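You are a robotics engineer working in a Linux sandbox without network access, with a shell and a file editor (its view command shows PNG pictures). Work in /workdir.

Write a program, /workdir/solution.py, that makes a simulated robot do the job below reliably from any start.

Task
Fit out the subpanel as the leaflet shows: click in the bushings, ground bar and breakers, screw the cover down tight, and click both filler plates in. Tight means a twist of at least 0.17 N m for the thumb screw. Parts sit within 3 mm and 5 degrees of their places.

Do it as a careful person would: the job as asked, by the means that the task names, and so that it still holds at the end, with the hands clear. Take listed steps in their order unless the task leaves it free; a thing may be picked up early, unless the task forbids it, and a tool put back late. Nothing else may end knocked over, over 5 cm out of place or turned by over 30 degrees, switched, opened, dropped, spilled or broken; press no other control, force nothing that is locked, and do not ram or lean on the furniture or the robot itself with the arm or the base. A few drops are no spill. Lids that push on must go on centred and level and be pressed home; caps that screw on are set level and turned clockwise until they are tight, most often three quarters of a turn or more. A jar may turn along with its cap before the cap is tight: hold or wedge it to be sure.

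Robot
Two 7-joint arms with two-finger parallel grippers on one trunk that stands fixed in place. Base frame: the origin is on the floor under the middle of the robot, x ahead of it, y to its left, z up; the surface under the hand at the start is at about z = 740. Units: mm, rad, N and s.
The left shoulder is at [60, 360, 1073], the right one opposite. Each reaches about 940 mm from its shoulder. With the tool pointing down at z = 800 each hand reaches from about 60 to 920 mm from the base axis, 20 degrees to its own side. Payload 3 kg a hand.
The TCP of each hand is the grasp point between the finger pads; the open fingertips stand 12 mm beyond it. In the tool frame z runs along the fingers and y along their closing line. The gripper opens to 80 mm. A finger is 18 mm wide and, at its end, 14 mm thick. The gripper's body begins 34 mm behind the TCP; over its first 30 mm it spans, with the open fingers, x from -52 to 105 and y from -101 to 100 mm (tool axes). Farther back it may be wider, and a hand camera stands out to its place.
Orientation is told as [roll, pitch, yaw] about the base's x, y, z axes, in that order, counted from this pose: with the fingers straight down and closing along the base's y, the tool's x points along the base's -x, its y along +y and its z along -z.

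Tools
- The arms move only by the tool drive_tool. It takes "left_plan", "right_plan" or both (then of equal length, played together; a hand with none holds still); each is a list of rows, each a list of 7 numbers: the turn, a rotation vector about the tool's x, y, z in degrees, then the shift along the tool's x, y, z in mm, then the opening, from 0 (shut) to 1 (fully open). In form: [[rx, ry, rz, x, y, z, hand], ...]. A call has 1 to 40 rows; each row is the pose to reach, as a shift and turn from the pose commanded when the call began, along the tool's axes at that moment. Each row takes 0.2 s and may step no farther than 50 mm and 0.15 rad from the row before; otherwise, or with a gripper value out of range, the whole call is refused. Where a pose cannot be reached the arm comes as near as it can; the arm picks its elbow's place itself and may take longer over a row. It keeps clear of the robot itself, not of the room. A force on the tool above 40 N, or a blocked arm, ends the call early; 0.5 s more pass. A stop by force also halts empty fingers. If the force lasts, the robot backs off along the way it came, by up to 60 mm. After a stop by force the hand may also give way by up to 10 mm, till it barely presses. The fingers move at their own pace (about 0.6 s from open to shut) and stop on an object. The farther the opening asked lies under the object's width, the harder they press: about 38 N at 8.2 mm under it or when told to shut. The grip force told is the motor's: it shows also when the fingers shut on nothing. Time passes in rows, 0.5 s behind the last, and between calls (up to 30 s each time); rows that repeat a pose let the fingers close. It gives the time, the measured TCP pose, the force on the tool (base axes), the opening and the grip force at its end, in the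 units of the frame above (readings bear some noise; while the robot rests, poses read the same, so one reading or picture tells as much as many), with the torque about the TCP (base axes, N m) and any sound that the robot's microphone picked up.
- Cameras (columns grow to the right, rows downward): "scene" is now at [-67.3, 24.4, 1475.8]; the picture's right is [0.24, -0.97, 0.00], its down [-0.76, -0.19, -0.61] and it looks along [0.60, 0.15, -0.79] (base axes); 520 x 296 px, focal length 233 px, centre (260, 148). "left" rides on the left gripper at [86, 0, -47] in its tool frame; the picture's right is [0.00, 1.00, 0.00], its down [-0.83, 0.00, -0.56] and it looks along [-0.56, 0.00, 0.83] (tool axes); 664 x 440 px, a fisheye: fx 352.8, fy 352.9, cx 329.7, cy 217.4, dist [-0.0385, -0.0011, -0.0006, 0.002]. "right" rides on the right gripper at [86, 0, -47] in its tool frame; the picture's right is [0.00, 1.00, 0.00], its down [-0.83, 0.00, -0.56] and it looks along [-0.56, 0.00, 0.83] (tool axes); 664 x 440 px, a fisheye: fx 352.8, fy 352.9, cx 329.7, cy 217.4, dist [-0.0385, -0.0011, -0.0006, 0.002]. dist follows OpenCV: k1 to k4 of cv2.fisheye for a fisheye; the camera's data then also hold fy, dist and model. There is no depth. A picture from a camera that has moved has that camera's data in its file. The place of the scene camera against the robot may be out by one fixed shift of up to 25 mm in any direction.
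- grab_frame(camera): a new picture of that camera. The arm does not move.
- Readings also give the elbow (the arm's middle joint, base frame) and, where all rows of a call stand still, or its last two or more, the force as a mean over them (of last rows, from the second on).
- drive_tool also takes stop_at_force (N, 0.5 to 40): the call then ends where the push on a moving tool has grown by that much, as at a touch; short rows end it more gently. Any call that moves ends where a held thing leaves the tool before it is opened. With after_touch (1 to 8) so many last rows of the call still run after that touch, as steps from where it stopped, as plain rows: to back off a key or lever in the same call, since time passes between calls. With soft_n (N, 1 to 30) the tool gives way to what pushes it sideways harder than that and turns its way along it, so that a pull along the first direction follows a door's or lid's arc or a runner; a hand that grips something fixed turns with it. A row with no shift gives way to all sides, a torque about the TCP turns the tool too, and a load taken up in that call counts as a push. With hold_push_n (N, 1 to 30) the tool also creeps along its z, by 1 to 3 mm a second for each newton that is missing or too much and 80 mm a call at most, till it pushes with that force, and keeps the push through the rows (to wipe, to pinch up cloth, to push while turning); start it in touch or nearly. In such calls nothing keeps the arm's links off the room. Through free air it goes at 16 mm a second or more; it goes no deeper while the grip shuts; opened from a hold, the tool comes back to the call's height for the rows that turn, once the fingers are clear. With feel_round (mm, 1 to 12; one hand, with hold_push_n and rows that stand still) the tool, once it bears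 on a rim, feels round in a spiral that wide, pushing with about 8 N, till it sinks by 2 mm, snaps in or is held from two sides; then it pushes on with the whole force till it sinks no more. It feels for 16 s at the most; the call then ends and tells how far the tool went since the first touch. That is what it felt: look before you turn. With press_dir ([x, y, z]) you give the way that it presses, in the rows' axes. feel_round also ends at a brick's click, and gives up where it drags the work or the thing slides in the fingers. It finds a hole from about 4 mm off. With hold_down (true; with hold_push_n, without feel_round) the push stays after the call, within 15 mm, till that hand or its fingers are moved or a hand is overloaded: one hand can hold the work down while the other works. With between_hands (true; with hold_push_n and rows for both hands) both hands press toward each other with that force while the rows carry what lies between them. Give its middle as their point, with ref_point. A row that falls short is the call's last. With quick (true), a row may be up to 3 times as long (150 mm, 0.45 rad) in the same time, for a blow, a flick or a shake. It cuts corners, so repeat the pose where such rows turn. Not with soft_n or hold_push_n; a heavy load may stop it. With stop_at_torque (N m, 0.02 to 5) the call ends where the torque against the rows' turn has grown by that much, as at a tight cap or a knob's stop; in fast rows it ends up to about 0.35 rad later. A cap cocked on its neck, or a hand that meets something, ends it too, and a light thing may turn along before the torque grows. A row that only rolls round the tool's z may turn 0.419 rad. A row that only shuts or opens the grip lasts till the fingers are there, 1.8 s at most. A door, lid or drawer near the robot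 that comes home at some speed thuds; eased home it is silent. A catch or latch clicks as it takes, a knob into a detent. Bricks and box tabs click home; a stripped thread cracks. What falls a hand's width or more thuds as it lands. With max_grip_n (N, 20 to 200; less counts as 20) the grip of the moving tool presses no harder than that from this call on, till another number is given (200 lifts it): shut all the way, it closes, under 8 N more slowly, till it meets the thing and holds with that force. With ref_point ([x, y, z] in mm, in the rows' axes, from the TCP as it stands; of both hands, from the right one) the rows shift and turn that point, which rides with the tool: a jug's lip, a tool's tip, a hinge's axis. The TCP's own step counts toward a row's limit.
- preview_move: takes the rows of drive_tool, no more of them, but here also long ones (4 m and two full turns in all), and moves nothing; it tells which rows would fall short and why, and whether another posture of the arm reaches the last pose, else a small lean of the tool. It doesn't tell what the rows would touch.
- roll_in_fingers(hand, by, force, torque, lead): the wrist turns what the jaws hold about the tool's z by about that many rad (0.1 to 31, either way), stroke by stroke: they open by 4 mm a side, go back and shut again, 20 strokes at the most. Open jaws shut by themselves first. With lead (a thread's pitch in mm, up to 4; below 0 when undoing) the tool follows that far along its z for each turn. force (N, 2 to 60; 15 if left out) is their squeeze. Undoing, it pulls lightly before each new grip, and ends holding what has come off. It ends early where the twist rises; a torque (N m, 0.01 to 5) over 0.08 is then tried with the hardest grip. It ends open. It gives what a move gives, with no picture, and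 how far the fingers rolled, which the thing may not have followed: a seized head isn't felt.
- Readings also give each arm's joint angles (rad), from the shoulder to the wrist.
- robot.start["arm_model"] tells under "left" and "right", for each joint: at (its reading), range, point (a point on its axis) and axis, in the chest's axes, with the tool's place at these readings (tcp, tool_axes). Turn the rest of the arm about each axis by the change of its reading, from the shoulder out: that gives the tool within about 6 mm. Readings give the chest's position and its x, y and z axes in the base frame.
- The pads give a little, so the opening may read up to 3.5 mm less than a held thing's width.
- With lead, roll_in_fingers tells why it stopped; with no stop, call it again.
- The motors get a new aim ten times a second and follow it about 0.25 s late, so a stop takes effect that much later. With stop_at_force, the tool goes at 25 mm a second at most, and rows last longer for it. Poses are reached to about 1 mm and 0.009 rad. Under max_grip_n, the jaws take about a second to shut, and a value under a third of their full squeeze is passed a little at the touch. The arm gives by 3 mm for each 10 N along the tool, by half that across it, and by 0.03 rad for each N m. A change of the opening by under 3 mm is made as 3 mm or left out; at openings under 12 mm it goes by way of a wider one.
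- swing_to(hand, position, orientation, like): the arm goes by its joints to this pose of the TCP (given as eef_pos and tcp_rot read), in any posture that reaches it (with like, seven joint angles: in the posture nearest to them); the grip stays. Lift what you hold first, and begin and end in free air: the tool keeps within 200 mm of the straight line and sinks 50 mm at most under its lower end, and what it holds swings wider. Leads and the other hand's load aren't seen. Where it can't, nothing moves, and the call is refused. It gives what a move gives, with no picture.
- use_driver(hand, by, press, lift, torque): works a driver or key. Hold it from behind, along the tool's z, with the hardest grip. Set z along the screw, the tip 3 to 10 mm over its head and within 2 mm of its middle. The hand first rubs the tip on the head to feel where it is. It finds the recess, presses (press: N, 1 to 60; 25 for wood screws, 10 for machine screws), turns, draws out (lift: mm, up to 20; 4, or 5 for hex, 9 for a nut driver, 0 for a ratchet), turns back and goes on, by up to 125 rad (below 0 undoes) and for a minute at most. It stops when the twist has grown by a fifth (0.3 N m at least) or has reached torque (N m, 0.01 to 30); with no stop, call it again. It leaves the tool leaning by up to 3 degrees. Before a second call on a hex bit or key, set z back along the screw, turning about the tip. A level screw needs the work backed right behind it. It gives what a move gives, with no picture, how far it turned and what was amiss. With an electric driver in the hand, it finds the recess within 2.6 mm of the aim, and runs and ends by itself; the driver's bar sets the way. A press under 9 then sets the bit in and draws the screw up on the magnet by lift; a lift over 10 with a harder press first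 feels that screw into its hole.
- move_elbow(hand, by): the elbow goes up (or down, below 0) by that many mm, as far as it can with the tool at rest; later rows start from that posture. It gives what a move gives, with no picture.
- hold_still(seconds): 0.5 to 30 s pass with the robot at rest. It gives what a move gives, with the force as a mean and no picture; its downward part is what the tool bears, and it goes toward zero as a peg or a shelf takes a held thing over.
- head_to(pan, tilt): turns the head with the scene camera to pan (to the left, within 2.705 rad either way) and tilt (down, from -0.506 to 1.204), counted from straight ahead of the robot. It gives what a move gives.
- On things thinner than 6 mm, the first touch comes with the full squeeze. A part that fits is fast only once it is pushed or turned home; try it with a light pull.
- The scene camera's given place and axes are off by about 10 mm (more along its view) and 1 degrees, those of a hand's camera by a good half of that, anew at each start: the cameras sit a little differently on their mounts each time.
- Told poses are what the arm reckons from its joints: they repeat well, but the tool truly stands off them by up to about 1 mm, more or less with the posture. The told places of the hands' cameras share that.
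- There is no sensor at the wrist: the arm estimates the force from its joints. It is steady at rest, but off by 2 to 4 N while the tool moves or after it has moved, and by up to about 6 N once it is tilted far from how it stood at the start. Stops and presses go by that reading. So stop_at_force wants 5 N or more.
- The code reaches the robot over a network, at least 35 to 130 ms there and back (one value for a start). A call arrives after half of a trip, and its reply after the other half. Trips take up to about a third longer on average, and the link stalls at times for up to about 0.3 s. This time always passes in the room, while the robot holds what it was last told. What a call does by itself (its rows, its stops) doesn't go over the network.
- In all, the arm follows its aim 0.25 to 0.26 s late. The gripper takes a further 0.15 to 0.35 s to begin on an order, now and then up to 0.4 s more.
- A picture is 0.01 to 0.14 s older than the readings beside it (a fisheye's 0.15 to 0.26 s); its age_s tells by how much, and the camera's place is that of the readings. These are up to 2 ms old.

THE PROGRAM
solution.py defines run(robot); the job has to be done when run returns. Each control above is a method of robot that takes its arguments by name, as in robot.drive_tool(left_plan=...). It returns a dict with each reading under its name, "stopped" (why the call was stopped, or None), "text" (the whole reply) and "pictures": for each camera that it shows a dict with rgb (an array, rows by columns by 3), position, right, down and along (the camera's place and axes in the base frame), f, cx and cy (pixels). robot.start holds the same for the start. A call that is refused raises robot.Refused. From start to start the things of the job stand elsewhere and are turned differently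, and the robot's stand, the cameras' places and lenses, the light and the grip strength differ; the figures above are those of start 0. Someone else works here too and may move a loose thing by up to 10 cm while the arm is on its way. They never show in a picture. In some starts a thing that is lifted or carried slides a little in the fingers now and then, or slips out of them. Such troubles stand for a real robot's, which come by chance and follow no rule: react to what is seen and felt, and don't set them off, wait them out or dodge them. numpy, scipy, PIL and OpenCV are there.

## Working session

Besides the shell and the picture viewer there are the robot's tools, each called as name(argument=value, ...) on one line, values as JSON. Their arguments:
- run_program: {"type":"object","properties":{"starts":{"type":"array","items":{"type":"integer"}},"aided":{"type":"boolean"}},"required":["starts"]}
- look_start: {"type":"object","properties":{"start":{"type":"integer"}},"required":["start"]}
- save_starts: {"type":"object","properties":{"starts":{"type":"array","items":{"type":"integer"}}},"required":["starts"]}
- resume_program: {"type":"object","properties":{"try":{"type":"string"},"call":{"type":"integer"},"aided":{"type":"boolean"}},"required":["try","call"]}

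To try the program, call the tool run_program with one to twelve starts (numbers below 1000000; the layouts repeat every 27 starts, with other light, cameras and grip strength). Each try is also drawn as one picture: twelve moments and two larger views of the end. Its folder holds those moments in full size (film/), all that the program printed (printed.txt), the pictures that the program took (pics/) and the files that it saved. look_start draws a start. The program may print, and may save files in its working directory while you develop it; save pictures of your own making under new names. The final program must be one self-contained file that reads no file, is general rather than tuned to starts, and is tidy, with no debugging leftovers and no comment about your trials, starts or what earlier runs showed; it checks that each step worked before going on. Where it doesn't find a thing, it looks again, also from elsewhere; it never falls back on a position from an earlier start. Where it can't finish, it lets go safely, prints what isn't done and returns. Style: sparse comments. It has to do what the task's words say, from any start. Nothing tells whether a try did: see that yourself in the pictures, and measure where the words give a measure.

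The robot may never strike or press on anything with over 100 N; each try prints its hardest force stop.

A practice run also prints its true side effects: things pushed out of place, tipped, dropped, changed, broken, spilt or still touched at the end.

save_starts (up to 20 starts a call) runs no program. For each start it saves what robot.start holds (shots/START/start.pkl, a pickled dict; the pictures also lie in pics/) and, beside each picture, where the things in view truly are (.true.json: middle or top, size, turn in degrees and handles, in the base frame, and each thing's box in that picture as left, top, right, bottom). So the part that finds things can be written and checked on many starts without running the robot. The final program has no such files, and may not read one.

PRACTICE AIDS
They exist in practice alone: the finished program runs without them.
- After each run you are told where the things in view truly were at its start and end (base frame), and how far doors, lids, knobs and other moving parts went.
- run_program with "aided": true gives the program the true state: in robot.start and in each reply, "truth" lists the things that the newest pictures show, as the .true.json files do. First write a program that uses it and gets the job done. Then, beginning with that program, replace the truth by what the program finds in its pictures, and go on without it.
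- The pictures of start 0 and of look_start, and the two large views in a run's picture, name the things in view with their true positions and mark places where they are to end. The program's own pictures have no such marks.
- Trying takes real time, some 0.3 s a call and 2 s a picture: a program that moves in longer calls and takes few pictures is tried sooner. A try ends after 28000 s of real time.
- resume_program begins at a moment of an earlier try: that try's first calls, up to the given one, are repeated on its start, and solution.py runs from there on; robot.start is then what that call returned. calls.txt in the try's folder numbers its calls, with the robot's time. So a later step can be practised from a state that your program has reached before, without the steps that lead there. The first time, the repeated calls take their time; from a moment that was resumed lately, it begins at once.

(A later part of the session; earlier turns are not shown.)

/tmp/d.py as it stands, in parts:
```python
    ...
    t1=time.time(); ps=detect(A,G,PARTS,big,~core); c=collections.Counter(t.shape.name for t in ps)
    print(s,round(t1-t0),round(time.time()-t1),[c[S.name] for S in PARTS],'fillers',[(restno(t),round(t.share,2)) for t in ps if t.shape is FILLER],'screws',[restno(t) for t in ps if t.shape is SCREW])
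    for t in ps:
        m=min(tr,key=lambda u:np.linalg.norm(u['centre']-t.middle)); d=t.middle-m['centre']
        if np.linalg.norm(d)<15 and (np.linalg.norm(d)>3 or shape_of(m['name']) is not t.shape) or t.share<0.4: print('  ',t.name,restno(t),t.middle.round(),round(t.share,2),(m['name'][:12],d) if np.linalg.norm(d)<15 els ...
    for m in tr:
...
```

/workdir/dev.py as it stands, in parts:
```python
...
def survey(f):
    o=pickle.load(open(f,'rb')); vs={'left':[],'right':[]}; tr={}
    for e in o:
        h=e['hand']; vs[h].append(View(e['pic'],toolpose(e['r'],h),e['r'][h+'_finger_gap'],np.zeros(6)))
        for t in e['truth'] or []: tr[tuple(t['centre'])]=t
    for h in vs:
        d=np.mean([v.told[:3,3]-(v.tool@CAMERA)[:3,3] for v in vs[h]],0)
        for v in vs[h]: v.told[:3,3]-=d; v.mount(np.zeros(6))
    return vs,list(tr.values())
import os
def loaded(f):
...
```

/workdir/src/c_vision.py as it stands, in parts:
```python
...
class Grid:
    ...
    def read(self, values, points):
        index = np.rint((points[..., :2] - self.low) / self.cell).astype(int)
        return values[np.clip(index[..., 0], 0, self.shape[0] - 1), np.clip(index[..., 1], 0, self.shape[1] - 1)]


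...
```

View /workdir/start0/pics/000_scene.png

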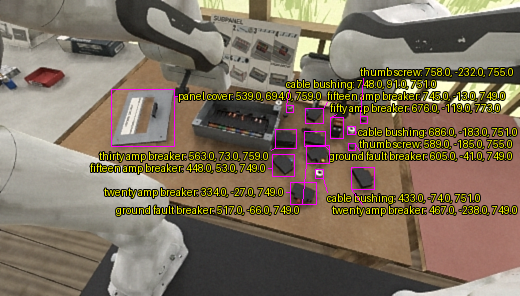

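run_program(starts=[39,40,41,42,43,44,45,46])

```text
start 39: the program ran to its end; ended at 145 s after 95 calls; force stops 0; side effects: none; picture: runs/017_start39/film.png
truly, at the start (base frame, mm): panel cover middle [761.0, 423.0, 759.0], turned -176.0 degrees; cable bushing middle [521.0, -270.0, 751.0], turned -57.0 degrees; cable bushing middle [813.0, -90.0, 751.0], turned 102.0 degrees; cable bushing middle [525.0, -188.0, 751.0], turned -161.0 degrees; cable bushing middle [682.0, -263.0, 751.0], turned 161.0 degrees; fifty amp breaker middle [681.0, -342.0, 759.0], turned -89.0 degrees; thirty amp breaker middle [423.0, -61.0, 759.0], turned -3.0 degrees; twenty amp breaker middle [646.0, -480.0, 749.0], turned -36.0 degrees; ground fault breaker middle [909.0, -189.0, 749.0], turned 90.0 degrees; fifteen amp breaker middle [539.0, -426.0, 749.0], turned 104.0 degrees; twenty amp breaker middle [768.0, -493.0, 749.0], turned -22.0 degrees; ground fault breaker middle [419.0, -343.0, 749.0], turned -173.0 degrees; fifteen amp breaker middle [718.0, -137.0, 749.0], turned -145.0 degrees; thumb screw middle [449.0, -199.0, 755.0], turned 172.0 degrees; thumb screw middle [878.0, -255.0, 755.0], turned -30.0 degrees; thumb screw middle [610.0, -206.0, 755.0], turned 159.0 degrees
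truly, at the end (base frame, mm): panel cover middle [761.0, 423.0, 759.0], turned -176.0 degrees; cable bushing middle [521.0, -270.0, 751.0], turned -57.0 degrees; cable bushing middle [813.0, -90.0, 751.0], turned 102.0 degrees; cable bushing middle [525.0, -188.0, 751.0], turned -161.0 degrees; cable bushing middle [682.0, -263.0, 751.0], turned 161.0 degrees; fifty amp breaker middle [681.0, -342.0, 759.0], turned -89.0 degrees; thirty amp breaker middle [423.0, -61.0, 759.0], turned -3.0 degrees; twenty amp breaker middle [646.0, -480.0, 749.0], turned -36.0 degrees; ground fault breaker middle [909.0, -189.0, 749.0], turned 90.0 degrees; fifteen amp breaker middle [539.0, -426.0, 749.0], turned 104.0 degrees; twenty amp breaker middle [768.0, -493.0, 749.0], turned -22.0 degrees; ground fault breaker middle [419.0, -343.0, 749.0], turned -173.0 degrees; fifteen amp breaker middle [718.0, -137.0, 749.0], turned -145.0 degrees; thumb screw middle [449.0, -199.0, 755.0], turned 172.0 degrees; thumb screw middle [878.0, -255.0, 755.0], turned -30.0 degrees; thumb screw middle [610.0, -206.0, 755.0], turned 159.0 degrees
no ik left [370. 100. 860.]
no ik right [370. 100. 860.]
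refused right [303.02920213 166.97079787 892.78804251] it found no way there; nothing moved
30 140.8

start 40: the program ran to its end; ended at 141 s after 95 calls; force stops 0; side effects: none; picture: runs/017_start40/film.png
truly, at the start (base frame, mm): panel cover middle [626.0, 580.0, 759.0], turned 179.0 degrees; cable bushing middle [520.0, -90.0, 751.0], turned 26.0 degrees; cable bushing middle [551.0, -16.0, 751.0], turned 76.0 degrees; cable bushing middle [483.0, -320.0, 751.0], turned -29.0 degrees; cable bushing middle [692.0, -32.0, 751.0], turned -45.0 degrees; ground bar middle [720.0, 360.0, 745.0], turned 97.0 degrees; fifty amp breaker middle [325.0, -90.0, 759.0], turned -177.0 degrees; thirty amp breaker middle [426.0, 47.0, 759.0], turned 108.0 degrees; twenty amp breaker middle [592.0, -312.0, 749.0], turned -89.0 degrees; ground fault breaker middle [743.0, 126.0, 773.0], turned -4.0 degrees; fifteen amp breaker middle [709.0, -182.0, 749.0], turned 109.0 degrees; twenty amp breaker middle [558.0, -207.0, 749.0], turned 86.0 degrees; ground fault breaker middle [778.0, -298.0, 749.0], turned -34.0 degrees; fifteen amp breaker middle [687.0, -303.0, 749.0], turned 17.0 degrees; thumb screw middle [789.0, -217.0, 755.0], turned 106.0 degrees; thumb screw middle [756.0, -67.0, 755.0], turned -89.0 degrees
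truly, at the end (base frame, mm): panel cover middle [626.0, 580.0, 759.0], turned 179.0 degrees; cable bushing middle [520.0, -90.0, 751.0], turned 26.0 degrees; cable bushing middle [551.0, -16.0, 751.0], turned 76.0 degrees; cable bushing middle [483.0, -320.0, 751.0], turned -29.0 degrees; cable bushing middle [692.0, -32.0, 751.0], turned -45.0 degrees; ground bar middle [720.0, 360.0, 745.0], turned 97.0 degrees; fifty amp breaker middle [325.0, -90.0, 759.0], turned -177.0 degrees; thirty amp breaker middle [426.0, 47.0, 759.0], turned 108.0 degrees; twenty amp breaker middle [592.0, -312.0, 749.0], turned -89.0 degrees; ground fault breaker middle [743.0, 126.0, 773.0], turned -4.0 degrees; fifteen amp breaker middle [709.0, -182.0, 749.0], turned 109.0 degrees; twenty amp breaker middle [558.0, -207.0, 749.0], turned 86.0 degrees; ground fault breaker middle [778.0, -298.0, 749.0], turned -34.0 degrees; fifteen amp breaker middle [687.0, -303.0, 749.0], turned 17.0 degrees; thumb screw middle [789.0, -217.0, 755.0], turned 106.0 degrees; thumb screw middle [756.0, -67.0, 755.0], turned -89.0 degrees
no ik left [370. 100. 860.]
no ik right [370. 100. 860.]
refused right [303.02920213 166.97079787 892.78804251] it found no way there; nothing moved
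30 136.7

start 41: the program ran to its end; ended at 140 s after 95 calls; force stops 0; side effects: none; picture: runs/017_start41/film.png
truly, at the start (base frame, mm): panel cover middle [712.0, 410.0, 759.0], turned -95.0 degrees; cable bushing middle [913.0, -227.0, 751.0], turned -68.0 degrees; cable bushing middle [623.0, -495.0, 751.0], turned 71.0 degrees; cable bushing middle [877.0, -416.0, 751.0], turned 59.0 degrees; cable bushing middle [502.0, -452.0, 751.0], turned -162.0 degrees; ground bar middle [436.0, 269.0, 745.0], turned 55.0 degrees; fifty amp breaker middle [638.0, -195.0, 759.0], turned 120.0 degrees; thirty amp breaker middle [357.0, -102.0, 759.0], turned 0.0 degrees; twenty amp breaker middle [624.0, -354.0, 749.0], turned -141.0 degrees; ground fault breaker middle [732.0, 155.0, 749.0], turned 29.0 degrees; fifteen amp breaker middle [483.0, -373.0, 749.0], turned 102.0 degrees; twenty amp breaker middle [460.0, -219.0, 749.0], turned 90.0 degrees; ground fault breaker middle [767.0, -261.0, 749.0], turned -157.0 degrees; fifteen amp breaker middle [756.0, -39.0, 749.0], turned -139.0 degrees; thumb screw middle [861.0, -264.0, 755.0], turned 149.0 degrees; thumb screw middle [731.0, -387.0, 755.0], turned 107.0 degrees
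truly, at the end (base frame, mm): panel cover middle [712.0, 410.0, 759.0], turned -95.0 degrees; cable bushing middle [623.0, -495.0, 751.0], turned 71.0 degrees; cable bushing middle [877.0, -416.0, 751.0], turned 59.0 degrees; cable bushing middle [502.0, -452.0, 751.0], turned -162.0 degrees; ground bar middle [436.0, 269.0, 745.0], turned 55.0 degrees; fifty amp breaker middle [638.0, -195.0, 759.0], turned 120.0 degrees; thirty amp breaker middle [357.0, -102.0, 759.0], turned 0.0 degrees; twenty amp breaker middle [624.0, -354.0, 749.0], turned -141.0 degrees; ground fault breaker middle [732.0, 155.0, 749.0], turned 29.0 degrees; fifteen amp breaker middle [483.0, -373.0, 749.0], turned 102.0 degrees; twenty amp breaker middle [460.0, -219.0, 749.0], turned 90.0 degrees; ground fault breaker middle [767.0, -261.0, 749.0], turned -157.0 degrees; fifteen amp breaker middle [756.0, -39.0, 749.0], turned -139.0 degrees; thumb screw middle [861.0, -264.0, 755.0], turned 149.0 degrees; thumb screw middle [731.0, -387.0, 755.0], turned 107.0 degrees; thumb screw middle [871.0, -314.0, 755.0], turned -119.0 degrees
no ik left [370. 100. 860.]
no ik right [370. 100. 860.]
refused right [303.02920213 166.97079787 892.78804251] it found no way there; nothing moved
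30 135.8

start 42: the program ran to its end; ended at 144 s after 95 calls; force stops 0; side effects: none; picture: runs/017_start42/film.png
truly, at the start (base frame, mm): panel cover middle [620.0, 460.0, 759.0], turned 109.0 degrees; cable bushing middle [785.0, -225.0, 751.0], turned -10.0 degrees; cable bushing middle [873.0, -211.0, 751.0], turned -48.0 degrees; cable bushing middle [663.0, -105.0, 751.0], turned -110.0 degrees; cable bushing middle [788.0, -58.0, 751.0], turned 140.0 degrees; ground bar middle [727.0, 121.0, 745.0], turned -59.0 degrees; fifty amp breaker middle [738.0, -148.0, 759.0], turned -165.0 degrees; thirty amp breaker middle [444.0, -180.0, 759.0], turned -57.0 degrees; twenty amp breaker middle [635.0, -196.0, 749.0], turned 32.0 degrees; ground fault breaker middle [819.0, -428.0, 749.0], turned 108.0 degrees; fifteen amp breaker middle [558.0, -345.0, 749.0], turned 89.0 degrees; twenty amp breaker middle [723.0, -308.0, 749.0], turned -60.0 degrees; ground fault breaker middle [403.0, -381.0, 749.0], turned 24.0 degrees; fifteen amp breaker middle [310.0, -245.0, 749.0], turned 86.0 degrees; thumb screw middle [636.0, -402.0, 755.0], turned -97.0 degrees; thumb screw middle [461.0, -307.0, 755.0], turned 109.0 degrees
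truly, at the end (base frame, mm): panel cover middle [620.0, 460.0, 759.0], turned 109.0 degrees; cable bushing middle [785.0, -225.0, 751.0], turned -10.0 degrees; cable bushing middle [873.0, -211.0, 751.0], turned -48.0 degrees; cable bushing middle [663.0, -105.0, 751.0], turned -110.0 degrees; cable bushing middle [788.0, -58.0, 751.0], turned 140.0 degrees; fifty amp breaker middle [738.0, -148.0, 759.0], turned -165.0 degrees; thirty amp breaker middle [444.0, -180.0, 759.0], turned -57.0 degrees; twenty amp breaker middle [635.0, -196.0, 749.0], turned 32.0 degrees; ground fault breaker middle [819.0, -428.0, 749.0], turned 108.0 degrees; fifteen amp breaker middle [558.0, -345.0, 749.0], turned 89.0 degrees; twenty amp breaker middle [723.0, -308.0, 749.0], turned -60.0 degrees; ground fault breaker middle [403.0, -381.0, 749.0], turned 24.0 degrees; fifteen amp breaker middle [310.0, -245.0, 749.0], turned 86.0 degrees; thumb screw middle [636.0, -402.0, 755.0], turned -97.0 degrees; thumb screw middle [461.0, -307.0, 755.0], turned 109.0 degrees; thumb screw middle [641.0, -330.0, 755.0], turned -169.0 degrees
no ik left [370. 100. 860.]
no ik right [370. 100. 860.]
refused right [303.02920213 166.97079787 892.78804251] it found no way there; nothing moved
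30 139.9

start 43: the program ran to its end; ended at 142 s after 95 calls; force stops 0; side effects: none; picture: runs/017_start43/film.png
truly, at the start (base frame, mm): panel cover middle [597.0, 442.0, 759.0], turned 73.0 degrees; cable bushing middle [700.0, -367.0, 751.0], turned -21.0 degrees; cable bushing middle [770.0, -246.0, 751.0], turned -53.0 degrees; cable bushing middle [799.0, -96.0, 751.0], turned 42.0 degrees; cable bushing middle [748.0, -308.0, 751.0], turned -20.0 degrees; ground bar middle [722.0, 163.0, 745.0], turned -112.0 degrees; fifty amp breaker middle [421.0, -457.0, 759.0], turned 83.0 degrees; thirty amp breaker middle [535.0, -195.0, 773.0], turned -93.0 degrees; twenty amp breaker middle [641.0, -220.0, 749.0], turned -161.0 degrees; ground fault breaker middle [433.0, -117.0, 749.0], turned 140.0 degrees; fifteen amp breaker middle [737.0, -474.0, 749.0], turned -115.0 degrees; twenty amp breaker middle [893.0, -269.0, 749.0], turned -168.0 degrees; ground fault breaker middle [367.0, -332.0, 749.0], turned 179.0 degrees; fifteen amp breaker middle [309.0, -122.0, 749.0], turned -146.0 degrees; thumb screw middle [560.0, -421.0, 755.0], turned -139.0 degrees; thumb screw middle [620.0, -348.0, 755.0], turned 10.0 degrees
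truly, at the end (base frame, mm): panel cover middle [597.0, 442.0, 759.0], turned 73.0 degrees; cable bushing middle [700.0, -367.0, 751.0], turned -21.0 degrees; cable bushing middle [770.0, -246.0, 751.0], turned -53.0 degrees; cable bushing middle [799.0, -96.0, 751.0], turned 42.0 degrees; cable bushing middle [748.0, -308.0, 751.0], turned -20.0 degrees; ground bar middle [722.0, 163.0, 745.0], turned -112.0 degrees; fifty amp breaker middle [421.0, -457.0, 759.0], turned 83.0 degrees; thirty amp breaker middle [535.0, -195.0, 773.0], turned -93.0 degrees; twenty amp breaker middle [641.0, -220.0, 749.0], turned -161.0 degrees; ground fault breaker middle [433.0, -117.0, 749.0], turned 140.0 degrees; fifteen amp breaker middle [737.0, -474.0, 749.0], turned -115.0 degrees; twenty amp breaker middle [893.0, -269.0, 749.0], turned -168.0 degrees; ground fault breaker middle [367.0, -332.0, 749.0], turned 179.0 degrees; fifteen amp breaker middle [309.0, -122.0, 749.0], turned -146.0 degrees; thumb screw middle [560.0, -421.0, 755.0], turned -139.0 degrees; thumb screw middle [620.0, -348.0, 755.0], turned 10.0 degrees
no ik left [370. 100. 860.]
no ik right [370. 100. 860.]
refused right [303.02920213 166.97079787 892.78804251] it found no way there; nothing moved
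30 138.0

start 44: the program ran to its end; ended at 142 s after 95 calls; force stops 0; side effects: none; picture: runs/017_start44/film.png
truly, at the start (base frame, mm): panel cover middle [522.0, 422.0, 759.0], turned 153.0 degrees; cable bushing middle [815.0, -335.0, 751.0], turned 98.0 degrees; cable bushing middle [378.0, -146.0, 751.0], turned -54.0 degrees; cable bushing middle [710.0, -15.0, 751.0], turned 159.0 degrees; cable bushing middle [774.0, -178.0, 751.0], turned -131.0 degrees; ground bar middle [792.0, 244.0, 745.0], turned 131.0 degrees; fifty amp breaker middle [659.0, -312.0, 773.0], turned -86.0 degrees; thirty amp breaker middle [463.0, -117.0, 759.0], turned 86.0 degrees; twenty amp breaker middle [712.0, -441.0, 749.0], turned -63.0 degrees; ground fault breaker middle [620.0, -125.0, 750.0], turned -71.0 degrees; fifteen amp breaker middle [548.0, -300.0, 749.0], turned -15.0 degrees; twenty amp breaker middle [366.0, -271.0, 749.0], turned 105.0 degrees; ground fault breaker middle [542.0, -221.0, 773.0], turned -87.0 degrees; fifteen amp breaker middle [664.0, -213.0, 749.0], turned 139.0 degrees; thumb screw middle [801.0, -94.0, 755.0], turned 52.0 degrees; thumb screw middle [859.0, -215.0, 755.0], turned -35.0 degrees
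truly, at the end (base frame, mm): panel cover middle [522.0, 422.0, 759.0], turned 153.0 degrees; cable bushing middle [815.0, -335.0, 751.0], turned 98.0 degrees; cable bushing middle [378.0, -146.0, 751.0], turned -54.0 degrees; cable bushing middle [774.0, -178.0, 751.0], turned -131.0 degrees; ground bar middle [792.0, 244.0, 745.0], turned 131.0 degrees; fifty amp breaker middle [659.0, -312.0, 773.0], turned -86.0 degrees; thirty amp breaker middle [463.0, -117.0, 759.0], turned 86.0 degrees; twenty amp breaker middle [712.0, -441.0, 749.0], turned -63.0 degrees; ground fault breaker middle [620.0, -125.0, 750.0], turned -71.0 degrees; fifteen amp breaker middle [548.0, -300.0, 749.0], turned -15.0 degrees; twenty amp breaker middle [366.0, -271.0, 749.0], turned 105.0 degrees; ground fault breaker middle [542.0, -221.0, 773.0], turned -87.0 degrees; fifteen amp breaker middle [664.0, -213.0, 749.0], turned 139.0 degrees; thumb screw middle [801.0, -94.0, 755.0], turned 52.0 degrees; thumb screw middle [859.0, -215.0, 755.0], turned -35.0 degrees; thumb screw middle [705.0, -69.0, 755.0], turned 34.0 degrees
no ik left [370. 100. 860.]
no ik right [370. 100. 860.]
refused right [303.02920213 166.97079787 892.78804251] it found no way there; nothing moved
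30 137.4

start 45: the program ran to its end; ended at 143 s after 95 calls; force stops 0; side effects: none; picture: runs/017_start45/film.png
truly, at the start (base frame, mm): panel cover middle [593.0, 373.0, 759.0], turned -10.0 degrees; cable bushing middle [768.0, -120.0, 751.0], turned -84.0 degrees; cable bushing middle [428.0, -337.0, 751.0], turned 127.0 degrees; cable bushing middle [860.0, -419.0, 751.0], turned -131.0 degrees; cable bushing middle [631.0, -198.0, 751.0], turned 154.0 degrees; ground bar middle [775.0, 140.0, 745.0], turned -77.0 degrees; fifty amp breaker middle [672.0, -372.0, 759.0], turned -74.0 degrees; thirty amp breaker middle [505.0, -193.0, 759.0], turned 103.0 degrees; twenty amp breaker middle [672.0, -275.0, 749.0], turned 21.0 degrees; ground fault breaker middle [771.0, -278.0, 749.0], turned 115.0 degrees; fifteen amp breaker middle [540.0, -289.0, 749.0], turned 132.0 degrees; twenty amp breaker middle [339.0, -340.0, 749.0], turned -175.0 degrees; ground fault breaker middle [591.0, -498.0, 749.0], turned 6.0 degrees; fifteen amp breaker middle [437.0, -477.0, 749.0], turned -149.0 degrees; thumb screw middle [723.0, 137.0, 755.0], turned -15.0 degrees; thumb screw middle [710.0, -88.0, 755.0], turned 127.0 degrees
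truly, at the end (base frame, mm): panel cover middle [593.0, 373.0, 759.0], turned -10.0 degrees; cable bushing middle [768.0, -120.0, 751.0], turned -84.0 degrees; cable bushing middle [428.0, -337.0, 751.0], turned 127.0 degrees; cable bushing middle [860.0, -419.0, 751.0], turned -131.0 degrees; cable bushing middle [631.0, -198.0, 751.0], turned 154.0 degrees; ground bar middle [775.0, 140.0, 745.0], turned -77.0 degrees; fifty amp breaker middle [672.0, -372.0, 759.0], turned -74.0 degrees; thirty amp breaker middle [505.0, -193.0, 759.0], turned 103.0 degrees; twenty amp breaker middle [672.0, -275.0, 749.0], turned 21.0 degrees; ground fault breaker middle [771.0, -278.0, 749.0], turned 115.0 degrees; fifteen amp breaker middle [540.0, -289.0, 749.0], turned 132.0 degrees; twenty amp breaker middle [339.0, -340.0, 749.0], turned -175.0 degrees; ground fault breaker middle [591.0, -498.0, 749.0], turned 6.0 degrees; fifteen amp breaker middle [437.0, -477.0, 749.0], turned -149.0 degrees; thumb screw middle [752.0, -196.0, 755.0], turned -33.0 degrees; thumb screw middle [748.0, -476.0, 755.0], turned -105.0 degrees
no ik left [370. 100. 860.]
no ik right [370. 100. 860.]
refused right [303.02920213 166.97079787 892.78804251] it found no way there; nothing moved
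30 139.1

start 46: the program ran to its end; ended at 150 s after 95 calls; force stops 0; side effects: none; picture: runs/017_start46/film.png
truly, at the start (base frame, mm): panel cover middle [565.0, 431.0, 759.0], turned 138.0 degrees; cable bushing middle [502.0, -221.0, 751.0], turned 55.0 degrees; cable bushing middle [820.0, -293.0, 751.0], turned 79.0 degrees; cable bushing middle [933.0, -247.0, 751.0], turned 172.0 degrees; cable bushing middle [713.0, -431.0, 751.0], turned -130.0 degrees; ground bar middle [793.0, 236.0, 748.0], turned -80.0 degrees; fifty amp breaker middle [607.0, -356.0, 759.0], turned 36.0 degrees; thirty amp breaker middle [433.0, -130.0, 759.0], turned 170.0 degrees; twenty amp breaker middle [587.0, -510.0, 749.0], turned 13.0 degrees; ground fault breaker middle [668.0, -203.0, 749.0], turned -71.0 degrees; fifteen amp breaker middle [726.0, -503.0, 749.0], turned 110.0 degrees; twenty amp breaker middle [490.0, -336.0, 749.0], turned -170.0 degrees; ground fault breaker middle [778.0, -168.0, 749.0], turned 114.0 degrees; fifteen amp breaker middle [711.0, -267.0, 749.0], turned 109.0 degrees; thumb screw middle [906.0, -342.0, 755.0], turned -11.0 degrees; thumb screw middle [615.0, -143.0, 755.0], turned 23.0 degrees
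truly, at the end (base frame, mm): panel cover middle [565.0, 431.0, 759.0], turned 138.0 degrees; cable bushing middle [502.0, -221.0, 751.0], turned 55.0 degrees; cable bushing middle [820.0, -293.0, 751.0], turned 79.0 degrees; cable bushing middle [933.0, -247.0, 751.0], turned 172.0 degrees; cable bushing middle [713.0, -431.0, 751.0], turned -130.0 degrees; ground bar middle [793.0, 236.0, 748.0], turned -80.0 degrees; fifty amp breaker middle [607.0, -356.0, 759.0], turned 36.0 degrees; thirty amp breaker middle [433.0, -130.0, 759.0], turned 170.0 degrees; twenty amp breaker middle [587.0, -510.0, 749.0], turned 13.0 degrees; ground fault breaker middle [668.0, -203.0, 749.0], turned -71.0 degrees; fifteen amp breaker middle [726.0, -503.0, 749.0], turned 110.0 degrees; twenty amp breaker middle [490.0, -336.0, 749.0], turned -170.0 degrees; ground fault breaker middle [778.0, -168.0, 749.0], turned 114.0 degrees; fifteen amp breaker middle [711.0, -267.0, 749.0], turned 109.0 degrees; thumb screw middle [906.0, -342.0, 755.0], turned -11.0 degrees; thumb screw middle [615.0, -143.0, 755.0], turned 23.0 degrees
no ik left [370. 100. 860.]
no ik right [370. 100. 860.]
refused right [303.02920213 166.97079787 892.78804251] it found no way there; nothing moved
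30 145.9
```

run_program(starts=[47,48,49,50,51,52,53])

```text
start 47: the program ran to its end; ended at 143 s after 95 calls; force stops 0; side effects: none; picture: runs/018_start47/film.png
truly, at the start (base frame, mm): panel cover middle [516.0, 392.0, 759.0], turned 135.0 degrees; cable bushing middle [789.0, -328.0, 751.0], turned 172.0 degrees; cable bushing middle [430.0, -403.0, 751.0], turned 176.0 degrees; cable bushing middle [898.0, -396.0, 751.0], turned -10.0 degrees; cable bushing middle [787.0, -239.0, 751.0], turned 160.0 degrees; ground bar middle [759.0, 156.0, 745.0], turned 69.0 degrees; fifty amp breaker middle [570.0, -222.0, 760.0], turned -90.0 degrees; thirty amp breaker middle [740.0, -40.0, 773.0], turned 2.0 degrees; twenty amp breaker middle [392.0, -206.0, 749.0], turned 51.0 degrees; ground fault breaker middle [633.0, -481.0, 749.0], turned -22.0 degrees; fifteen amp breaker middle [454.0, -504.0, 749.0], turned 118.0 degrees; twenty amp breaker middle [794.0, -145.0, 749.0], turned 122.0 degrees; ground fault breaker middle [417.0, -316.0, 749.0], turned -55.0 degrees; fifteen amp breaker middle [761.0, -535.0, 749.0], turned -72.0 degrees; thumb screw middle [714.0, -180.0, 755.0], turned 14.0 degrees; thumb screw middle [911.0, -290.0, 755.0], turned 82.0 degrees
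truly, at the end (base frame, mm): panel cover middle [516.0, 392.0, 759.0], turned 135.0 degrees; cable bushing middle [789.0, -328.0, 751.0], turned 172.0 degrees; cable bushing middle [430.0, -403.0, 751.0], turned 176.0 degrees; cable bushing middle [898.0, -396.0, 751.0], turned -10.0 degrees; cable bushing middle [787.0, -239.0, 751.0], turned 160.0 degrees; ground bar middle [759.0, 156.0, 745.0], turned 69.0 degrees; fifty amp breaker middle [570.0, -222.0, 760.0], turned -90.0 degrees; thirty amp breaker middle [740.0, -40.0, 773.0], turned 2.0 degrees; twenty amp breaker middle [392.0, -206.0, 749.0], turned 51.0 degrees; ground fault breaker middle [633.0, -481.0, 749.0], turned -22.0 degrees; fifteen amp breaker middle [454.0, -504.0, 749.0], turned 118.0 degrees; twenty amp breaker middle [794.0, -145.0, 749.0], turned 122.0 degrees; ground fault breaker middle [417.0, -316.0, 749.0], turned -55.0 degrees; fifteen amp breaker middle [761.0, -535.0, 749.0], turned -72.0 degrees; thumb screw middle [714.0, -180.0, 755.0], turned 14.0 degrees; thumb screw middle [911.0, -290.0, 755.0], turned 82.0 degrees
no ik left [370. 100. 860.]
no ik right [370. 100. 860.]
refused right [303.02920213 166.97079787 892.78804251] it found no way there; nothing moved
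30 138.8

start 48: the program ran to its end; ended at 143 s after 95 calls; force stops 0; side effects: none; picture: runs/018_start48/film.png
truly, at the start (base frame, mm): panel cover middle [514.0, 544.0, 759.0], turned -154.0 degrees; cable bushing middle [692.0, -317.0, 751.0], turned 67.0 degrees; cable bushing middle [734.0, 23.0, 751.0], turned -87.0 degrees; cable bushing middle [651.0, -15.0, 751.0], turned -94.0 degrees; cable bushing middle [774.0, -166.0, 751.0], turned 53.0 degrees; fifty amp breaker middle [547.0, -57.0, 759.0], turned -65.0 degrees; thirty amp breaker middle [360.0, -170.0, 759.0], turned 66.0 degrees; twenty amp breaker middle [473.0, -194.0, 749.0], turned 123.0 degrees; ground fault breaker middle [377.0, 9.0, 749.0], turned -20.0 degrees; fifteen amp breaker middle [696.0, -78.0, 749.0], turned 133.0 degrees; twenty amp breaker middle [423.0, 135.0, 749.0], turned 43.0 degrees; ground fault breaker middle [578.0, -317.0, 749.0], turned -100.0 degrees; fifteen amp breaker middle [812.0, -315.0, 749.0], turned 118.0 degrees; thumb screw middle [750.0, 73.0, 755.0], turned 26.0 degrees; thumb screw middle [891.0, -77.0, 752.0], turned -84.0 degrees; thumb screw middle [774.0, -117.0, 755.0], turned -81.0 degrees
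truly, at the end (base frame, mm): panel cover middle [514.0, 544.0, 759.0], turned -154.0 degrees; cable bushing middle [692.0, -317.0, 751.0], turned 67.0 degrees; cable bushing middle [734.0, 23.0, 751.0], turned -87.0 degrees; cable bushing middle [651.0, -15.0, 751.0], turned -94.0 degrees; cable bushing middle [774.0, -166.0, 751.0], turned 53.0 degrees; fifty amp breaker middle [547.0, -57.0, 759.0], turned -65.0 degrees; thirty amp breaker middle [360.0, -170.0, 759.0], turned 66.0 degrees; twenty amp breaker middle [473.0, -194.0, 749.0], turned 123.0 degrees; ground fault breaker middle [377.0, 9.0, 749.0], turned -20.0 degrees; fifteen amp breaker middle [696.0, -78.0, 749.0], turned 133.0 degrees; twenty amp breaker middle [423.0, 135.0, 749.0], turned 43.0 degrees; ground fault breaker middle [578.0, -317.0, 749.0], turned -100.0 degrees; fifteen amp breaker middle [812.0, -315.0, 749.0], turned 118.0 degrees; thumb screw middle [750.0, 73.0, 755.0], turned 26.0 degrees; thumb screw middle [891.0, -77.0, 752.0], turned -84.0 degrees; thumb screw middle [774.0, -117.0, 755.0], turned -81.0 degrees
no ik left [370. 100. 860.]
no ik right [370. 100. 860.]
refused right [303.02920213 166.97079787 892.78804251] it found no way there; nothing moved
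30 137.8

start 49: the program ran to its end; ended at 142 s after 95 calls; force stops 0; side effects: none; picture: runs/018_start49/film.png
truly, at the start (base frame, mm): panel cover middle [611.0, 397.0, 759.0], turned -171.0 degrees; cable bushing middle [791.0, -120.0, 751.0], turned -19.0 degrees; cable bushing middle [739.0, -82.0, 751.0], turned -5.0 degrees; cable bushing middle [876.0, -405.0, 751.0], turned 22.0 degrees; cable bushing middle [529.0, -380.0, 751.0], turned 78.0 degrees; ground bar middle [753.0, 9.0, 745.0], turned 75.0 degrees; fifty amp breaker middle [727.0, -330.0, 759.0], turned -168.0 degrees; thirty amp breaker middle [393.0, -14.0, 759.0], turned 95.0 degrees; twenty amp breaker middle [644.0, -180.0, 749.0], turned 101.0 degrees; ground fault breaker middle [631.0, -282.0, 749.0], turned -78.0 degrees; fifteen amp breaker middle [443.0, -365.0, 749.0], turned -32.0 degrees; twenty amp breaker middle [359.0, -223.0, 749.0], turned 126.0 degrees; ground fault breaker middle [686.0, -441.0, 749.0], turned 126.0 degrees; fifteen amp breaker middle [891.0, -250.0, 749.0], turned 9.0 degrees; thumb screw middle [780.0, -405.0, 755.0], turned -67.0 degrees; thumb screw middle [490.0, -210.0, 755.0], turned -9.0 degrees
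truly, at the end (base frame, mm): panel cover middle [611.0, 397.0, 759.0], turned -171.0 degrees; cable bushing middle [791.0, -120.0, 751.0], turned -19.0 degrees; cable bushing middle [739.0, -82.0, 751.0], turned -5.0 degrees; cable bushing middle [876.0, -405.0, 751.0], turned 22.0 degrees; cable bushing middle [529.0, -380.0, 751.0], turned 78.0 degrees; ground bar middle [753.0, 9.0, 745.0], turned 75.0 degrees; fifty amp breaker middle [727.0, -330.0, 759.0], turned -168.0 degrees; thirty amp breaker middle [393.0, -14.0, 759.0], turned 95.0 degrees; twenty amp breaker middle [644.0, -180.0, 749.0], turned 101.0 degrees; ground fault breaker middle [631.0, -282.0, 749.0], turned -78.0 degrees; fifteen amp breaker middle [443.0, -365.0, 749.0], turned -32.0 degrees; twenty amp breaker middle [359.0, -223.0, 749.0], turned 126.0 degrees; ground fault breaker middle [686.0, -441.0, 749.0], turned 126.0 degrees; fifteen amp breaker middle [891.0, -250.0, 749.0], turned 9.0 degrees; thumb screw middle [780.0, -405.0, 755.0], turned -67.0 degrees; thumb screw middle [490.0, -210.0, 755.0], turned -9.0 degrees
no ik left [370. 100. 860.]
no ik right [370. 100. 860.]
refused right [303.02920213 166.97079787 892.78804251] it found no way there; nothing moved
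30 137.4

start 50: the program ran to its end; ended at 140 s after 95 calls; force stops 0; side effects: none; picture: runs/018_start50/film.png
truly, at the start (base frame, mm): panel cover middle [620.0, 487.0, 759.0], turned -109.0 degrees; cable bushing middle [872.0, -239.0, 751.0], turned 69.0 degrees; cable bushing middle [771.0, 112.0, 751.0], turned 63.0 degrees; cable bushing middle [567.0, -315.0, 751.0], turned 42.0 degrees; cable bushing middle [465.0, -72.0, 751.0], turned -151.0 degrees; ground bar middle [772.0, 252.0, 745.0], turned 170.0 degrees; fifty amp breaker middle [634.0, -254.0, 773.0], turned -84.0 degrees; thirty amp breaker middle [455.0, 20.0, 759.0], turned 9.0 degrees; twenty amp breaker middle [747.0, -180.0, 749.0], turned 117.0 degrees; ground fault breaker middle [579.0, -427.0, 749.0], turned -143.0 degrees; fifteen amp breaker middle [379.0, -237.0, 749.0], turned -129.0 degrees; twenty amp breaker middle [668.0, -353.0, 749.0], turned -127.0 degrees; ground fault breaker middle [491.0, -195.0, 749.0], turned 92.0 degrees; fifteen amp breaker middle [630.0, -175.0, 773.0], turned -96.0 degrees; thumb screw middle [532.0, -119.0, 755.0], turned -166.0 degrees; thumb screw middle [779.0, -94.0, 752.0], turned 93.0 degrees
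truly, at the end (base frame, mm): panel cover middle [620.0, 487.0, 759.0], turned -109.0 degrees; cable bushing middle [872.0, -239.0, 751.0], turned 69.0 degrees; cable bushing middle [771.0, 112.0, 751.0], turned 63.0 degrees; cable bushing middle [567.0, -315.0, 751.0], turned 42.0 degrees; cable bushing middle [465.0, -72.0, 751.0], turned -151.0 degrees; ground bar middle [772.0, 252.0, 745.0], turned 170.0 degrees; fifty amp breaker middle [634.0, -254.0, 773.0], turned -84.0 degrees; thirty amp breaker middle [455.0, 20.0, 759.0], turned 9.0 degrees; twenty amp breaker middle [747.0, -180.0, 749.0], turned 117.0 degrees; ground fault breaker middle [579.0, -427.0, 749.0], turned -143.0 degrees; fifteen amp breaker middle [379.0, -237.0, 749.0], turned -129.0 degrees; twenty amp breaker middle [668.0, -353.0, 749.0], turned -127.0 degrees; ground fault breaker middle [491.0, -195.0, 749.0], turned 92.0 degrees; fifteen amp breaker middle [630.0, -175.0, 773.0], turned -96.0 degrees; thumb screw middle [532.0, -119.0, 755.0], turned -166.0 degrees; thumb screw middle [779.0, -94.0, 752.0], turned 93.0 degrees
no ik left [370. 100. 860.]
no ik right [370. 100. 860.]
refused right [303.02920213 166.97079787 892.78804251] it found no way there; nothing moved
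30 136.1

start 51: the program ran to its end; ended at 138 s after 95 calls; force stops 0; side effects: none; picture: runs/018_start51/film.png
truly, at the start (base frame, mm): panel cover middle [510.0, 492.0, 759.0], turned 143.0 degrees; cable bushing middle [663.0, -260.0, 751.0], turned -178.0 degrees; cable bushing middle [741.0, -212.0, 751.0], turned -17.0 degrees; cable bushing middle [492.0, -120.0, 751.0], turned -44.0 degrees; ground bar middle [751.0, 122.0, 745.0], turned -9.0 degrees; fifty amp breaker middle [666.0, -410.0, 759.0], turned 139.0 degrees; thirty amp breaker middle [607.0, -187.0, 759.0], turned 109.0 degrees; twenty amp breaker middle [430.0, -337.0, 749.0], turned 10.0 degrees; ground fault breaker middle [528.0, -444.0, 749.0], turned -68.0 degrees; fifteen amp breaker middle [446.0, -244.0, 749.0], turned -72.0 degrees; twenty amp breaker middle [743.0, -108.0, 749.0], turned 24.0 degrees; ground fault breaker middle [448.0, -32.0, 749.0], turned -64.0 degrees; fifteen amp breaker middle [558.0, -276.0, 749.0], turned 100.0 degrees; thumb screw middle [743.0, 58.0, 755.0], turned -156.0 degrees; thumb screw middle [641.0, -330.0, 755.0], turned -26.0 degrees; thumb screw middle [763.0, -243.0, 755.0], turned -76.0 degrees
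truly, at the end (base frame, mm): panel cover middle [510.0, 492.0, 759.0], turned 143.0 degrees; cable bushing middle [663.0, -260.0, 751.0], turned -178.0 degrees; cable bushing middle [741.0, -212.0, 751.0], turned -17.0 degrees; cable bushing middle [492.0, -120.0, 751.0], turned -44.0 degrees; ground bar middle [751.0, 122.0, 745.0], turned -9.0 degrees; fifty amp breaker middle [666.0, -410.0, 759.0], turned 139.0 degrees; thirty amp breaker middle [607.0, -187.0, 759.0], turned 109.0 degrees; twenty amp breaker middle [430.0, -337.0, 749.0], turned 10.0 degrees; ground fault breaker middle [528.0, -444.0, 749.0], turned -68.0 degrees; fifteen amp breaker middle [446.0, -244.0, 749.0], turned -72.0 degrees; twenty amp breaker middle [743.0, -108.0, 749.0], turned 24.0 degrees; ground fault breaker middle [448.0, -32.0, 749.0], turned -64.0 degrees; fifteen amp breaker middle [558.0, -276.0, 749.0], turned 100.0 degrees; thumb screw middle [641.0, -330.0, 755.0], turned -26.0 degrees; thumb screw middle [763.0, -243.0, 755.0], turned -76.0 degrees; thumb screw middle [748.0, -328.0, 755.0], turned -88.0 degrees
no ik left [370. 100. 860.]
no ik right [370. 100. 860.]
refused right [303.02920213 166.97079787 892.78804251] it found no way there; nothing moved
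30 133.6

start 52: the program ran to its end; ended at 138 s after 95 calls; force stops 0; side effects: none; picture: runs/018_start52/film.png
truly, at the start (base frame, mm): panel cover middle [456.0, 501.0, 759.0], turned 124.0 degrees; cable bushing middle [817.0, 86.0, 751.0], turned 151.0 degrees; cable bushing middle [445.0, -289.0, 751.0], turned -57.0 degrees; cable bushing middle [899.0, -136.0, 751.0], turned -30.0 degrees; cable bushing middle [449.0, -219.0, 751.0], turned 153.0 degrees; ground bar middle [773.0, 236.0, 745.0], turned 98.0 degrees; fifty amp breaker middle [543.0, -164.0, 759.0], turned -56.0 degrees; thirty amp breaker middle [333.0, -214.0, 759.0], turned 0.0 degrees; twenty amp breaker middle [574.0, -254.0, 749.0], turned 36.0 degrees; ground fault breaker middle [737.0, 18.0, 749.0], turned 103.0 degrees; fifteen amp breaker middle [603.0, -395.0, 749.0], turned 144.0 degrees; twenty amp breaker middle [388.0, -45.0, 749.0], turned 72.0 degrees; ground fault breaker middle [533.0, -80.0, 749.0], turned -30.0 degrees; fifteen amp breaker middle [659.0, -198.0, 749.0], turned -93.0 degrees; thumb screw middle [780.0, -367.0, 755.0], turned -8.0 degrees; thumb screw middle [914.0, -226.0, 755.0], turned -68.0 degrees
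truly, at the end (base frame, mm): panel cover middle [456.0, 501.0, 759.0], turned 124.0 degrees; cable bushing middle [817.0, 86.0, 751.0], turned 151.0 degrees; cable bushing middle [445.0, -289.0, 751.0], turned -57.0 degrees; cable bushing middle [899.0, -136.0, 751.0], turned -30.0 degrees; cable bushing middle [449.0, -219.0, 751.0], turned 153.0 degrees; ground bar middle [773.0, 236.0, 745.0], turned 98.0 degrees; fifty amp breaker middle [543.0, -164.0, 759.0], turned -56.0 degrees; thirty amp breaker middle [333.0, -214.0, 759.0], turned 0.0 degrees; twenty amp breaker middle [574.0, -254.0, 749.0], turned 36.0 degrees; ground fault breaker middle [737.0, 18.0, 749.0], turned 103.0 degrees; fifteen amp breaker middle [603.0, -395.0, 749.0], turned 144.0 degrees; twenty amp breaker middle [388.0, -45.0, 749.0], turned 72.0 degrees; ground fault breaker middle [533.0, -80.0, 749.0], turned -30.0 degrees; fifteen amp breaker middle [659.0, -198.0, 749.0], turned -93.0 degrees; thumb screw middle [780.0, -367.0, 755.0], turned -8.0 degrees; thumb screw middle [914.0, -226.0, 755.0], turned -68.0 degrees
no ik left [370. 100. 860.]
no ik right [370. 100. 860.]
refused right [303.02920213 166.97079787 892.78804251] it found no way there; nothing moved
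30 133.6

start 53: the program ran to its end; ended at 144 s after 95 calls; force stops 0; side effects: none; picture: runs/018_start53/film.png
truly, at the start (base frame, mm): panel cover middle [480.0, 478.0, 759.0], turned -130.0 degrees; cable bushing middle [597.0, -72.0, 751.0], turned 171.0 degrees; cable bushing middle [854.0, -182.0, 751.0], turned -40.0 degrees; cable bushing middle [663.0, -62.0, 751.0], turned -128.0 degrees; cable bushing middle [858.0, -345.0, 751.0], turned -65.0 degrees; ground bar middle [746.0, 287.0, 745.0], turned 11.0 degrees; fifty amp breaker middle [689.0, -206.0, 759.0], turned -166.0 degrees; thirty amp breaker middle [437.0, 47.0, 759.0], turned -26.0 degrees; twenty amp breaker middle [734.0, -360.0, 749.0], turned -157.0 degrees; ground fault breaker middle [808.0, 38.0, 749.0], turned -160.0 degrees; fifteen amp breaker middle [761.0, -67.0, 749.0], turned 168.0 degrees; twenty amp breaker middle [607.0, -401.0, 749.0], turned 5.0 degrees; ground fault breaker middle [304.0, -106.0, 749.0], turned -145.0 degrees; fifteen amp breaker middle [479.0, -87.0, 749.0], turned 59.0 degrees; thumb screw middle [613.0, -126.0, 755.0], turned 42.0 degrees; thumb screw middle [800.0, -175.0, 761.0], turned 160.0 degrees
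truly, at the end (base frame, mm): panel cover middle [480.0, 478.0, 759.0], turned -130.0 degrees; cable bushing middle [597.0, -72.0, 751.0], turned 171.0 degrees; cable bushing middle [854.0, -182.0, 751.0], turned -40.0 degrees; cable bushing middle [663.0, -62.0, 751.0], turned -128.0 degrees; cable bushing middle [858.0, -345.0, 751.0], turned -65.0 degrees; ground bar middle [746.0, 287.0, 745.0], turned 11.0 degrees; fifty amp breaker middle [689.0, -206.0, 759.0], turned -166.0 degrees; thirty amp breaker middle [437.0, 47.0, 759.0], turned -26.0 degrees; twenty amp breaker middle [734.0, -360.0, 749.0], turned -157.0 degrees; ground fault breaker middle [808.0, 38.0, 749.0], turned -160.0 degrees; fifteen amp breaker middle [761.0, -67.0, 749.0], turned 168.0 degrees; twenty amp breaker middle [607.0, -401.0, 749.0], turned 5.0 degrees; ground fault breaker middle [304.0, -106.0, 749.0], turned -145.0 degrees; fifteen amp breaker middle [479.0, -87.0, 749.0], turned 59.0 degrees; thumb screw middle [613.0, -126.0, 755.0], turned 42.0 degrees; thumb screw middle [800.0, -175.0, 761.0], turned 160.0 degrees
no ik left [370. 100. 860.]
no ik right [370. 100. 860.]
refused right [303.02920213 166.97079787 892.78804251] it found no way there; nothing moved
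30 140.0
```

```bash
cd /workdir && export OMP_NUM_THREADS=1 OPENBLAS_NUM_THREADS=1; (python /tmp/d.py 30 32 34 35 36 37 39 40 41 42 43 > /tmp/d1.txt 2>&1 &) ; timeout 570 python /tmp/d.py 44 45 46 47 48 49 50 51 52 53 > /tmp/d2.txt 2>&1; sleep 5; cat /tmp/d1.txt /tmp/d2.txt
```

```text
44 4 25 [2, 6, 1, 4, 4, 2] fillers [(0, np.float64(0.95)), (0, np.float64(0.38))] screws [0, 0, 0, 0]
Traceback (most recent call last):
  File "/tmp/d.py", line 13, in <module>
    m=min(tr,key=lambda u:np.linalg.norm(u['centre']-t.middle)); d=t.middle-m['centre']
ValueError: min() iterable argument is empty
```

```bash
cd /workdir && export OMP_NUM_THREADS=1 OPENBLAS_NUM_THREADS=1; python - <<'E'
import json
d=json.load(open('shots/17/pics/000_scene.true.json')); print(type(d), (d if isinstance(d,list) else list(d.values())[0])[:2])
E
cat /tmp/d1.txt
```

```text
Traceback (most recent call last):
  File "<stdin>", line 2, in <module>
TypeError: 'float' object is not subscriptable
```

```bash
cd /workdir && head -c 700 shots/17/pics/000_scene.true.json; echo; cat /tmp/d1.txt; ps aux | grep d.py | head -3
```

```text
{"time_s": 0.0, "things": [{"name": "panel cover", "centre": [522.0, 422.0, 759.0], "size": [328.0, 208.0, 38.0], "yaw": 153.0, "tilt": 0, "foot_top_z": [740.0, 778.0], "box": [146, 103, 236, 171]}, {"name": "cable bushing", "centre": [815.0, -335.0, 751.0], "size": [28.0, 28.0, 23.0], "yaw": 98.0, "tilt": 0, "foot_top_z": [740.0, 763.0], "box": [365, 102, 372, 109]}, {"name": "cable bushing", "centre": [378.0, -146.0, 751.0], "size": [28.0, 28.0, 23.0], "yaw": -54.0, "tilt": 0, "foot_top_z": [740.0, 763.0], "box": [325, 175, 333, 184]}, {"name": "cable bushing", "centre": [710.0, -15.0, 751.0], "size": [28.0, 28.0, 23.0], "yaw": 159.0, "tilt": 0, "foot_top_z": [740.0,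 763.0]}, {"name": "cab
agent     3493  0.0  0.0   4320  2684 ?        S    02:29   0:00 grep d.py
```

```bash
cd /workdir && export OMP_NUM_THREADS=1 OPENBLAS_NUM_THREADS=1; pkill -f /tmp/d.py; python - <<'E'
s=open('dev.py').read()
s=s.replace("    return vs,list(tr.values())\n","""    import json,re
    lay=int(re.search(r'start(\\d+)',f).group(1))%27
    for g in glob.glob(f'/workdir/shots/{lay}/pics/*.true.json'):
        for t in json.load(open(g))['things']: tr.setdefault(tuple(t['centre']),t)
    return vs,list(tr.values())
""")
open('dev.py','w').write(s)
s=open('/tmp/d.py').read()
s=s.replace("round(t.share,2)) for","round(float(t.share),2)) for").replace("np.linalg.norm(d)>3 or","np.linalg.norm(d)>4 or")
open('/tmp/d.py','w').write(s)
E
(python -u /tmp/d.py 30 32 34 35 36 37 39 40 41 42 43 > /tmp/d1.txt 2>&1 &) ; timeout 570 python -u /tmp/d.py 44 45 46 47 48 49 50 51 52 53 > /tmp/d2.txt 2>&1; sleep 45; cat /tmp/d1.txt /tmp/d2.txt
```

```text
30 4 26 [2, 6, 1, 4, 4, 2] fillers [(0, 0.97), (0, 0.95)] screws [0, 0, 0, 0]
   ground bar 1 [746. 143. 745.] 0.3 ('ground bar', array([0.77, 2.19, 0.  ]))
32 4 24 [2, 6, 1, 4, 4, 2] fillers [(0, 0.96), (0, 0.6)] screws [0, 0, 0, 0]
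   thumb screw 0 [ 839. -167.  755.] 0.49 ('thumb screw', array([-0.72, -1.59, -6.  ]))
34 4 26 [2, 6, 0, 4, 4, 2] fillers [(0, 0.7), (0, 0.56)] screws [1, 0, 0, 0]
   MISSED ground bar [789.0, 162.0, 748.0]
35 4 23 [2, 6, 1, 4, 4, 2] fillers [(0, 0.74), (0, 0.7)] screws [0, 0, 0, 0]
36 4 24 [2, 6, 1, 5, 4, 1] fillers [(0, 0.58)] screws [0, 0, 0, 0]
   ground bar 1 [563. 174. 745.] 0.4 ('ground bar', array([3.52, 1.69, 0.  ]))
   filler plate 0 [693. 162. 751.] 0.58 ('filler plate', array([ 0.24, -0.04, -0.25]))
   bushing 1 [ 865. -200.  752.] 0.3 
37 4 23 [2, 6, 1, 4, 4, 2] fillers [(0, 0.96), (0, 0.74)] screws [1, 0, 0, 0]
   filler plate 0 [807.  -4. 751.] 0.96 ('filler plate', array([-0.19,  0.16, -0.25]))
39 3 25 [2, 6, 0, 4, 4, 2] fillers [(0, 0.94), (0, 0.69)] screws [0, 0, 0, 0]
40 4 25 [2, 5, 2, 5, 5, 3] fillers [(0, 0.52), (0, 0.9), (0, 0.92)] screws [2, 0, 0, 0, 0]
   thumb screw 2 [746. 106. 749.] 0.27 
   bushing 1 [865. 400. 752.] 0.32 
   MISSED ground fault breaker [743.0, 126.0, 773.0]
41 4 25 [2, 6, 1, 4, 4, 2] fillers [(0, 0.9), (0, 0.43)] screws [0, 0, 0, 0]
42 3 23 [2, 6, 1, 4, 4, 2] fillers [(0, 0.93), (0, 0.44)] screws [0, 0, 0, 0]
   ground bar 0 [728. 122. 747.] 0.29 ('ground bar', array([1.04, 0.91, 2.  ]))
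43 4 24 [2, 6, 0, 4, 4, 2] fillers [(0, 0.95), (0, 0.57)] screws [0, 0, 0, 0]
44 3 26 [2, 6, 1, 4, 4, 2] fillers [(0, 0.95), (0, 0.38)] screws [0, 0, 0, 0]
   filler plate 0 [717.  52. 751.] 0.38 
45 4 27 [2, 6, 1, 4, 4, 2] fillers [(0, 0.98), (0, 0.81)] screws [1, 0, 0, 0]
46 3 30 [2, 6, 0, 4, 3, 2] fillers [(0, 0.93), (0, 0.64)] screws [1, 0, 0]
   MISSED ground bar [793.0, 236.0, 748.0]
   MISSED thumb screw [615.0, -143.0, 755.0]
47 4 24 [2, 6, 1, 5, 4, 2] fillers [(0, 0.97), (0, 0.81)] screws [1, 0, 0, 0]
   ground bar 1 [763. 155. 745.] 0.48 ('ground bar', array([ 4.19, -0.75,  0.  ]))
   bushing 0 [ 866. -198.  752.] 0.28 
48 3 26 [2, 6, 3, 4, 2, 2] fillers [(0, 0.81), (0, 0.53)] screws [0, 0]
   ground bar 1 [720. 200. 745.] 0.27 ('ground bar', array([1.  , 0.94, 0.  ]))
   MISSED thumb screw [891.0, -77.0, 752.0]
49 4 25 [2, 6, 1, 4, 4, 2] fillers [(0, 0.96), (0, 0.96)] screws [0, 0, 0, 0]
   ground bar 1 [756.   9. 745.] 0.38 ('ground bar', array([ 2.68, -0.46,  0.  ]))
50 3 26 [2, 6, 2, 4, 3, 2] fillers [(0, 0.97), (0, 0.61)] screws [0, 0, 0]
   MISSED thumb screw [779.0, -94.0, 752.0]
51 4 23 [2, 6, 1, 4, 4, 2] fillers [(0, 0.8), (0, 0.33)] screws [1, 0, 0, 0]
   ground bar 0 [753. 124. 747.] 0.35 ('ground bar', array([2.12, 2.  , 2.  ]))
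   filler plate 0 [648. 263. 751.] 0.33 
   bushing 0 [714. -24. 752.] 0.4 
52 4 23 [2, 6, 1, 4, 4, 2] fillers [(0, 0.45), (0, 0.45)] screws [0, 0, 0, 0]
53 4 22 [2, 6, 1, 4, 3, 1] fillers [(0, 0.78)] screws [0, 0, 0]
   thumb screw 0 [ 800. -175.  755.] 0.56 ('thumb screw', array([-0.19, -0.22, -6.  ]))
```

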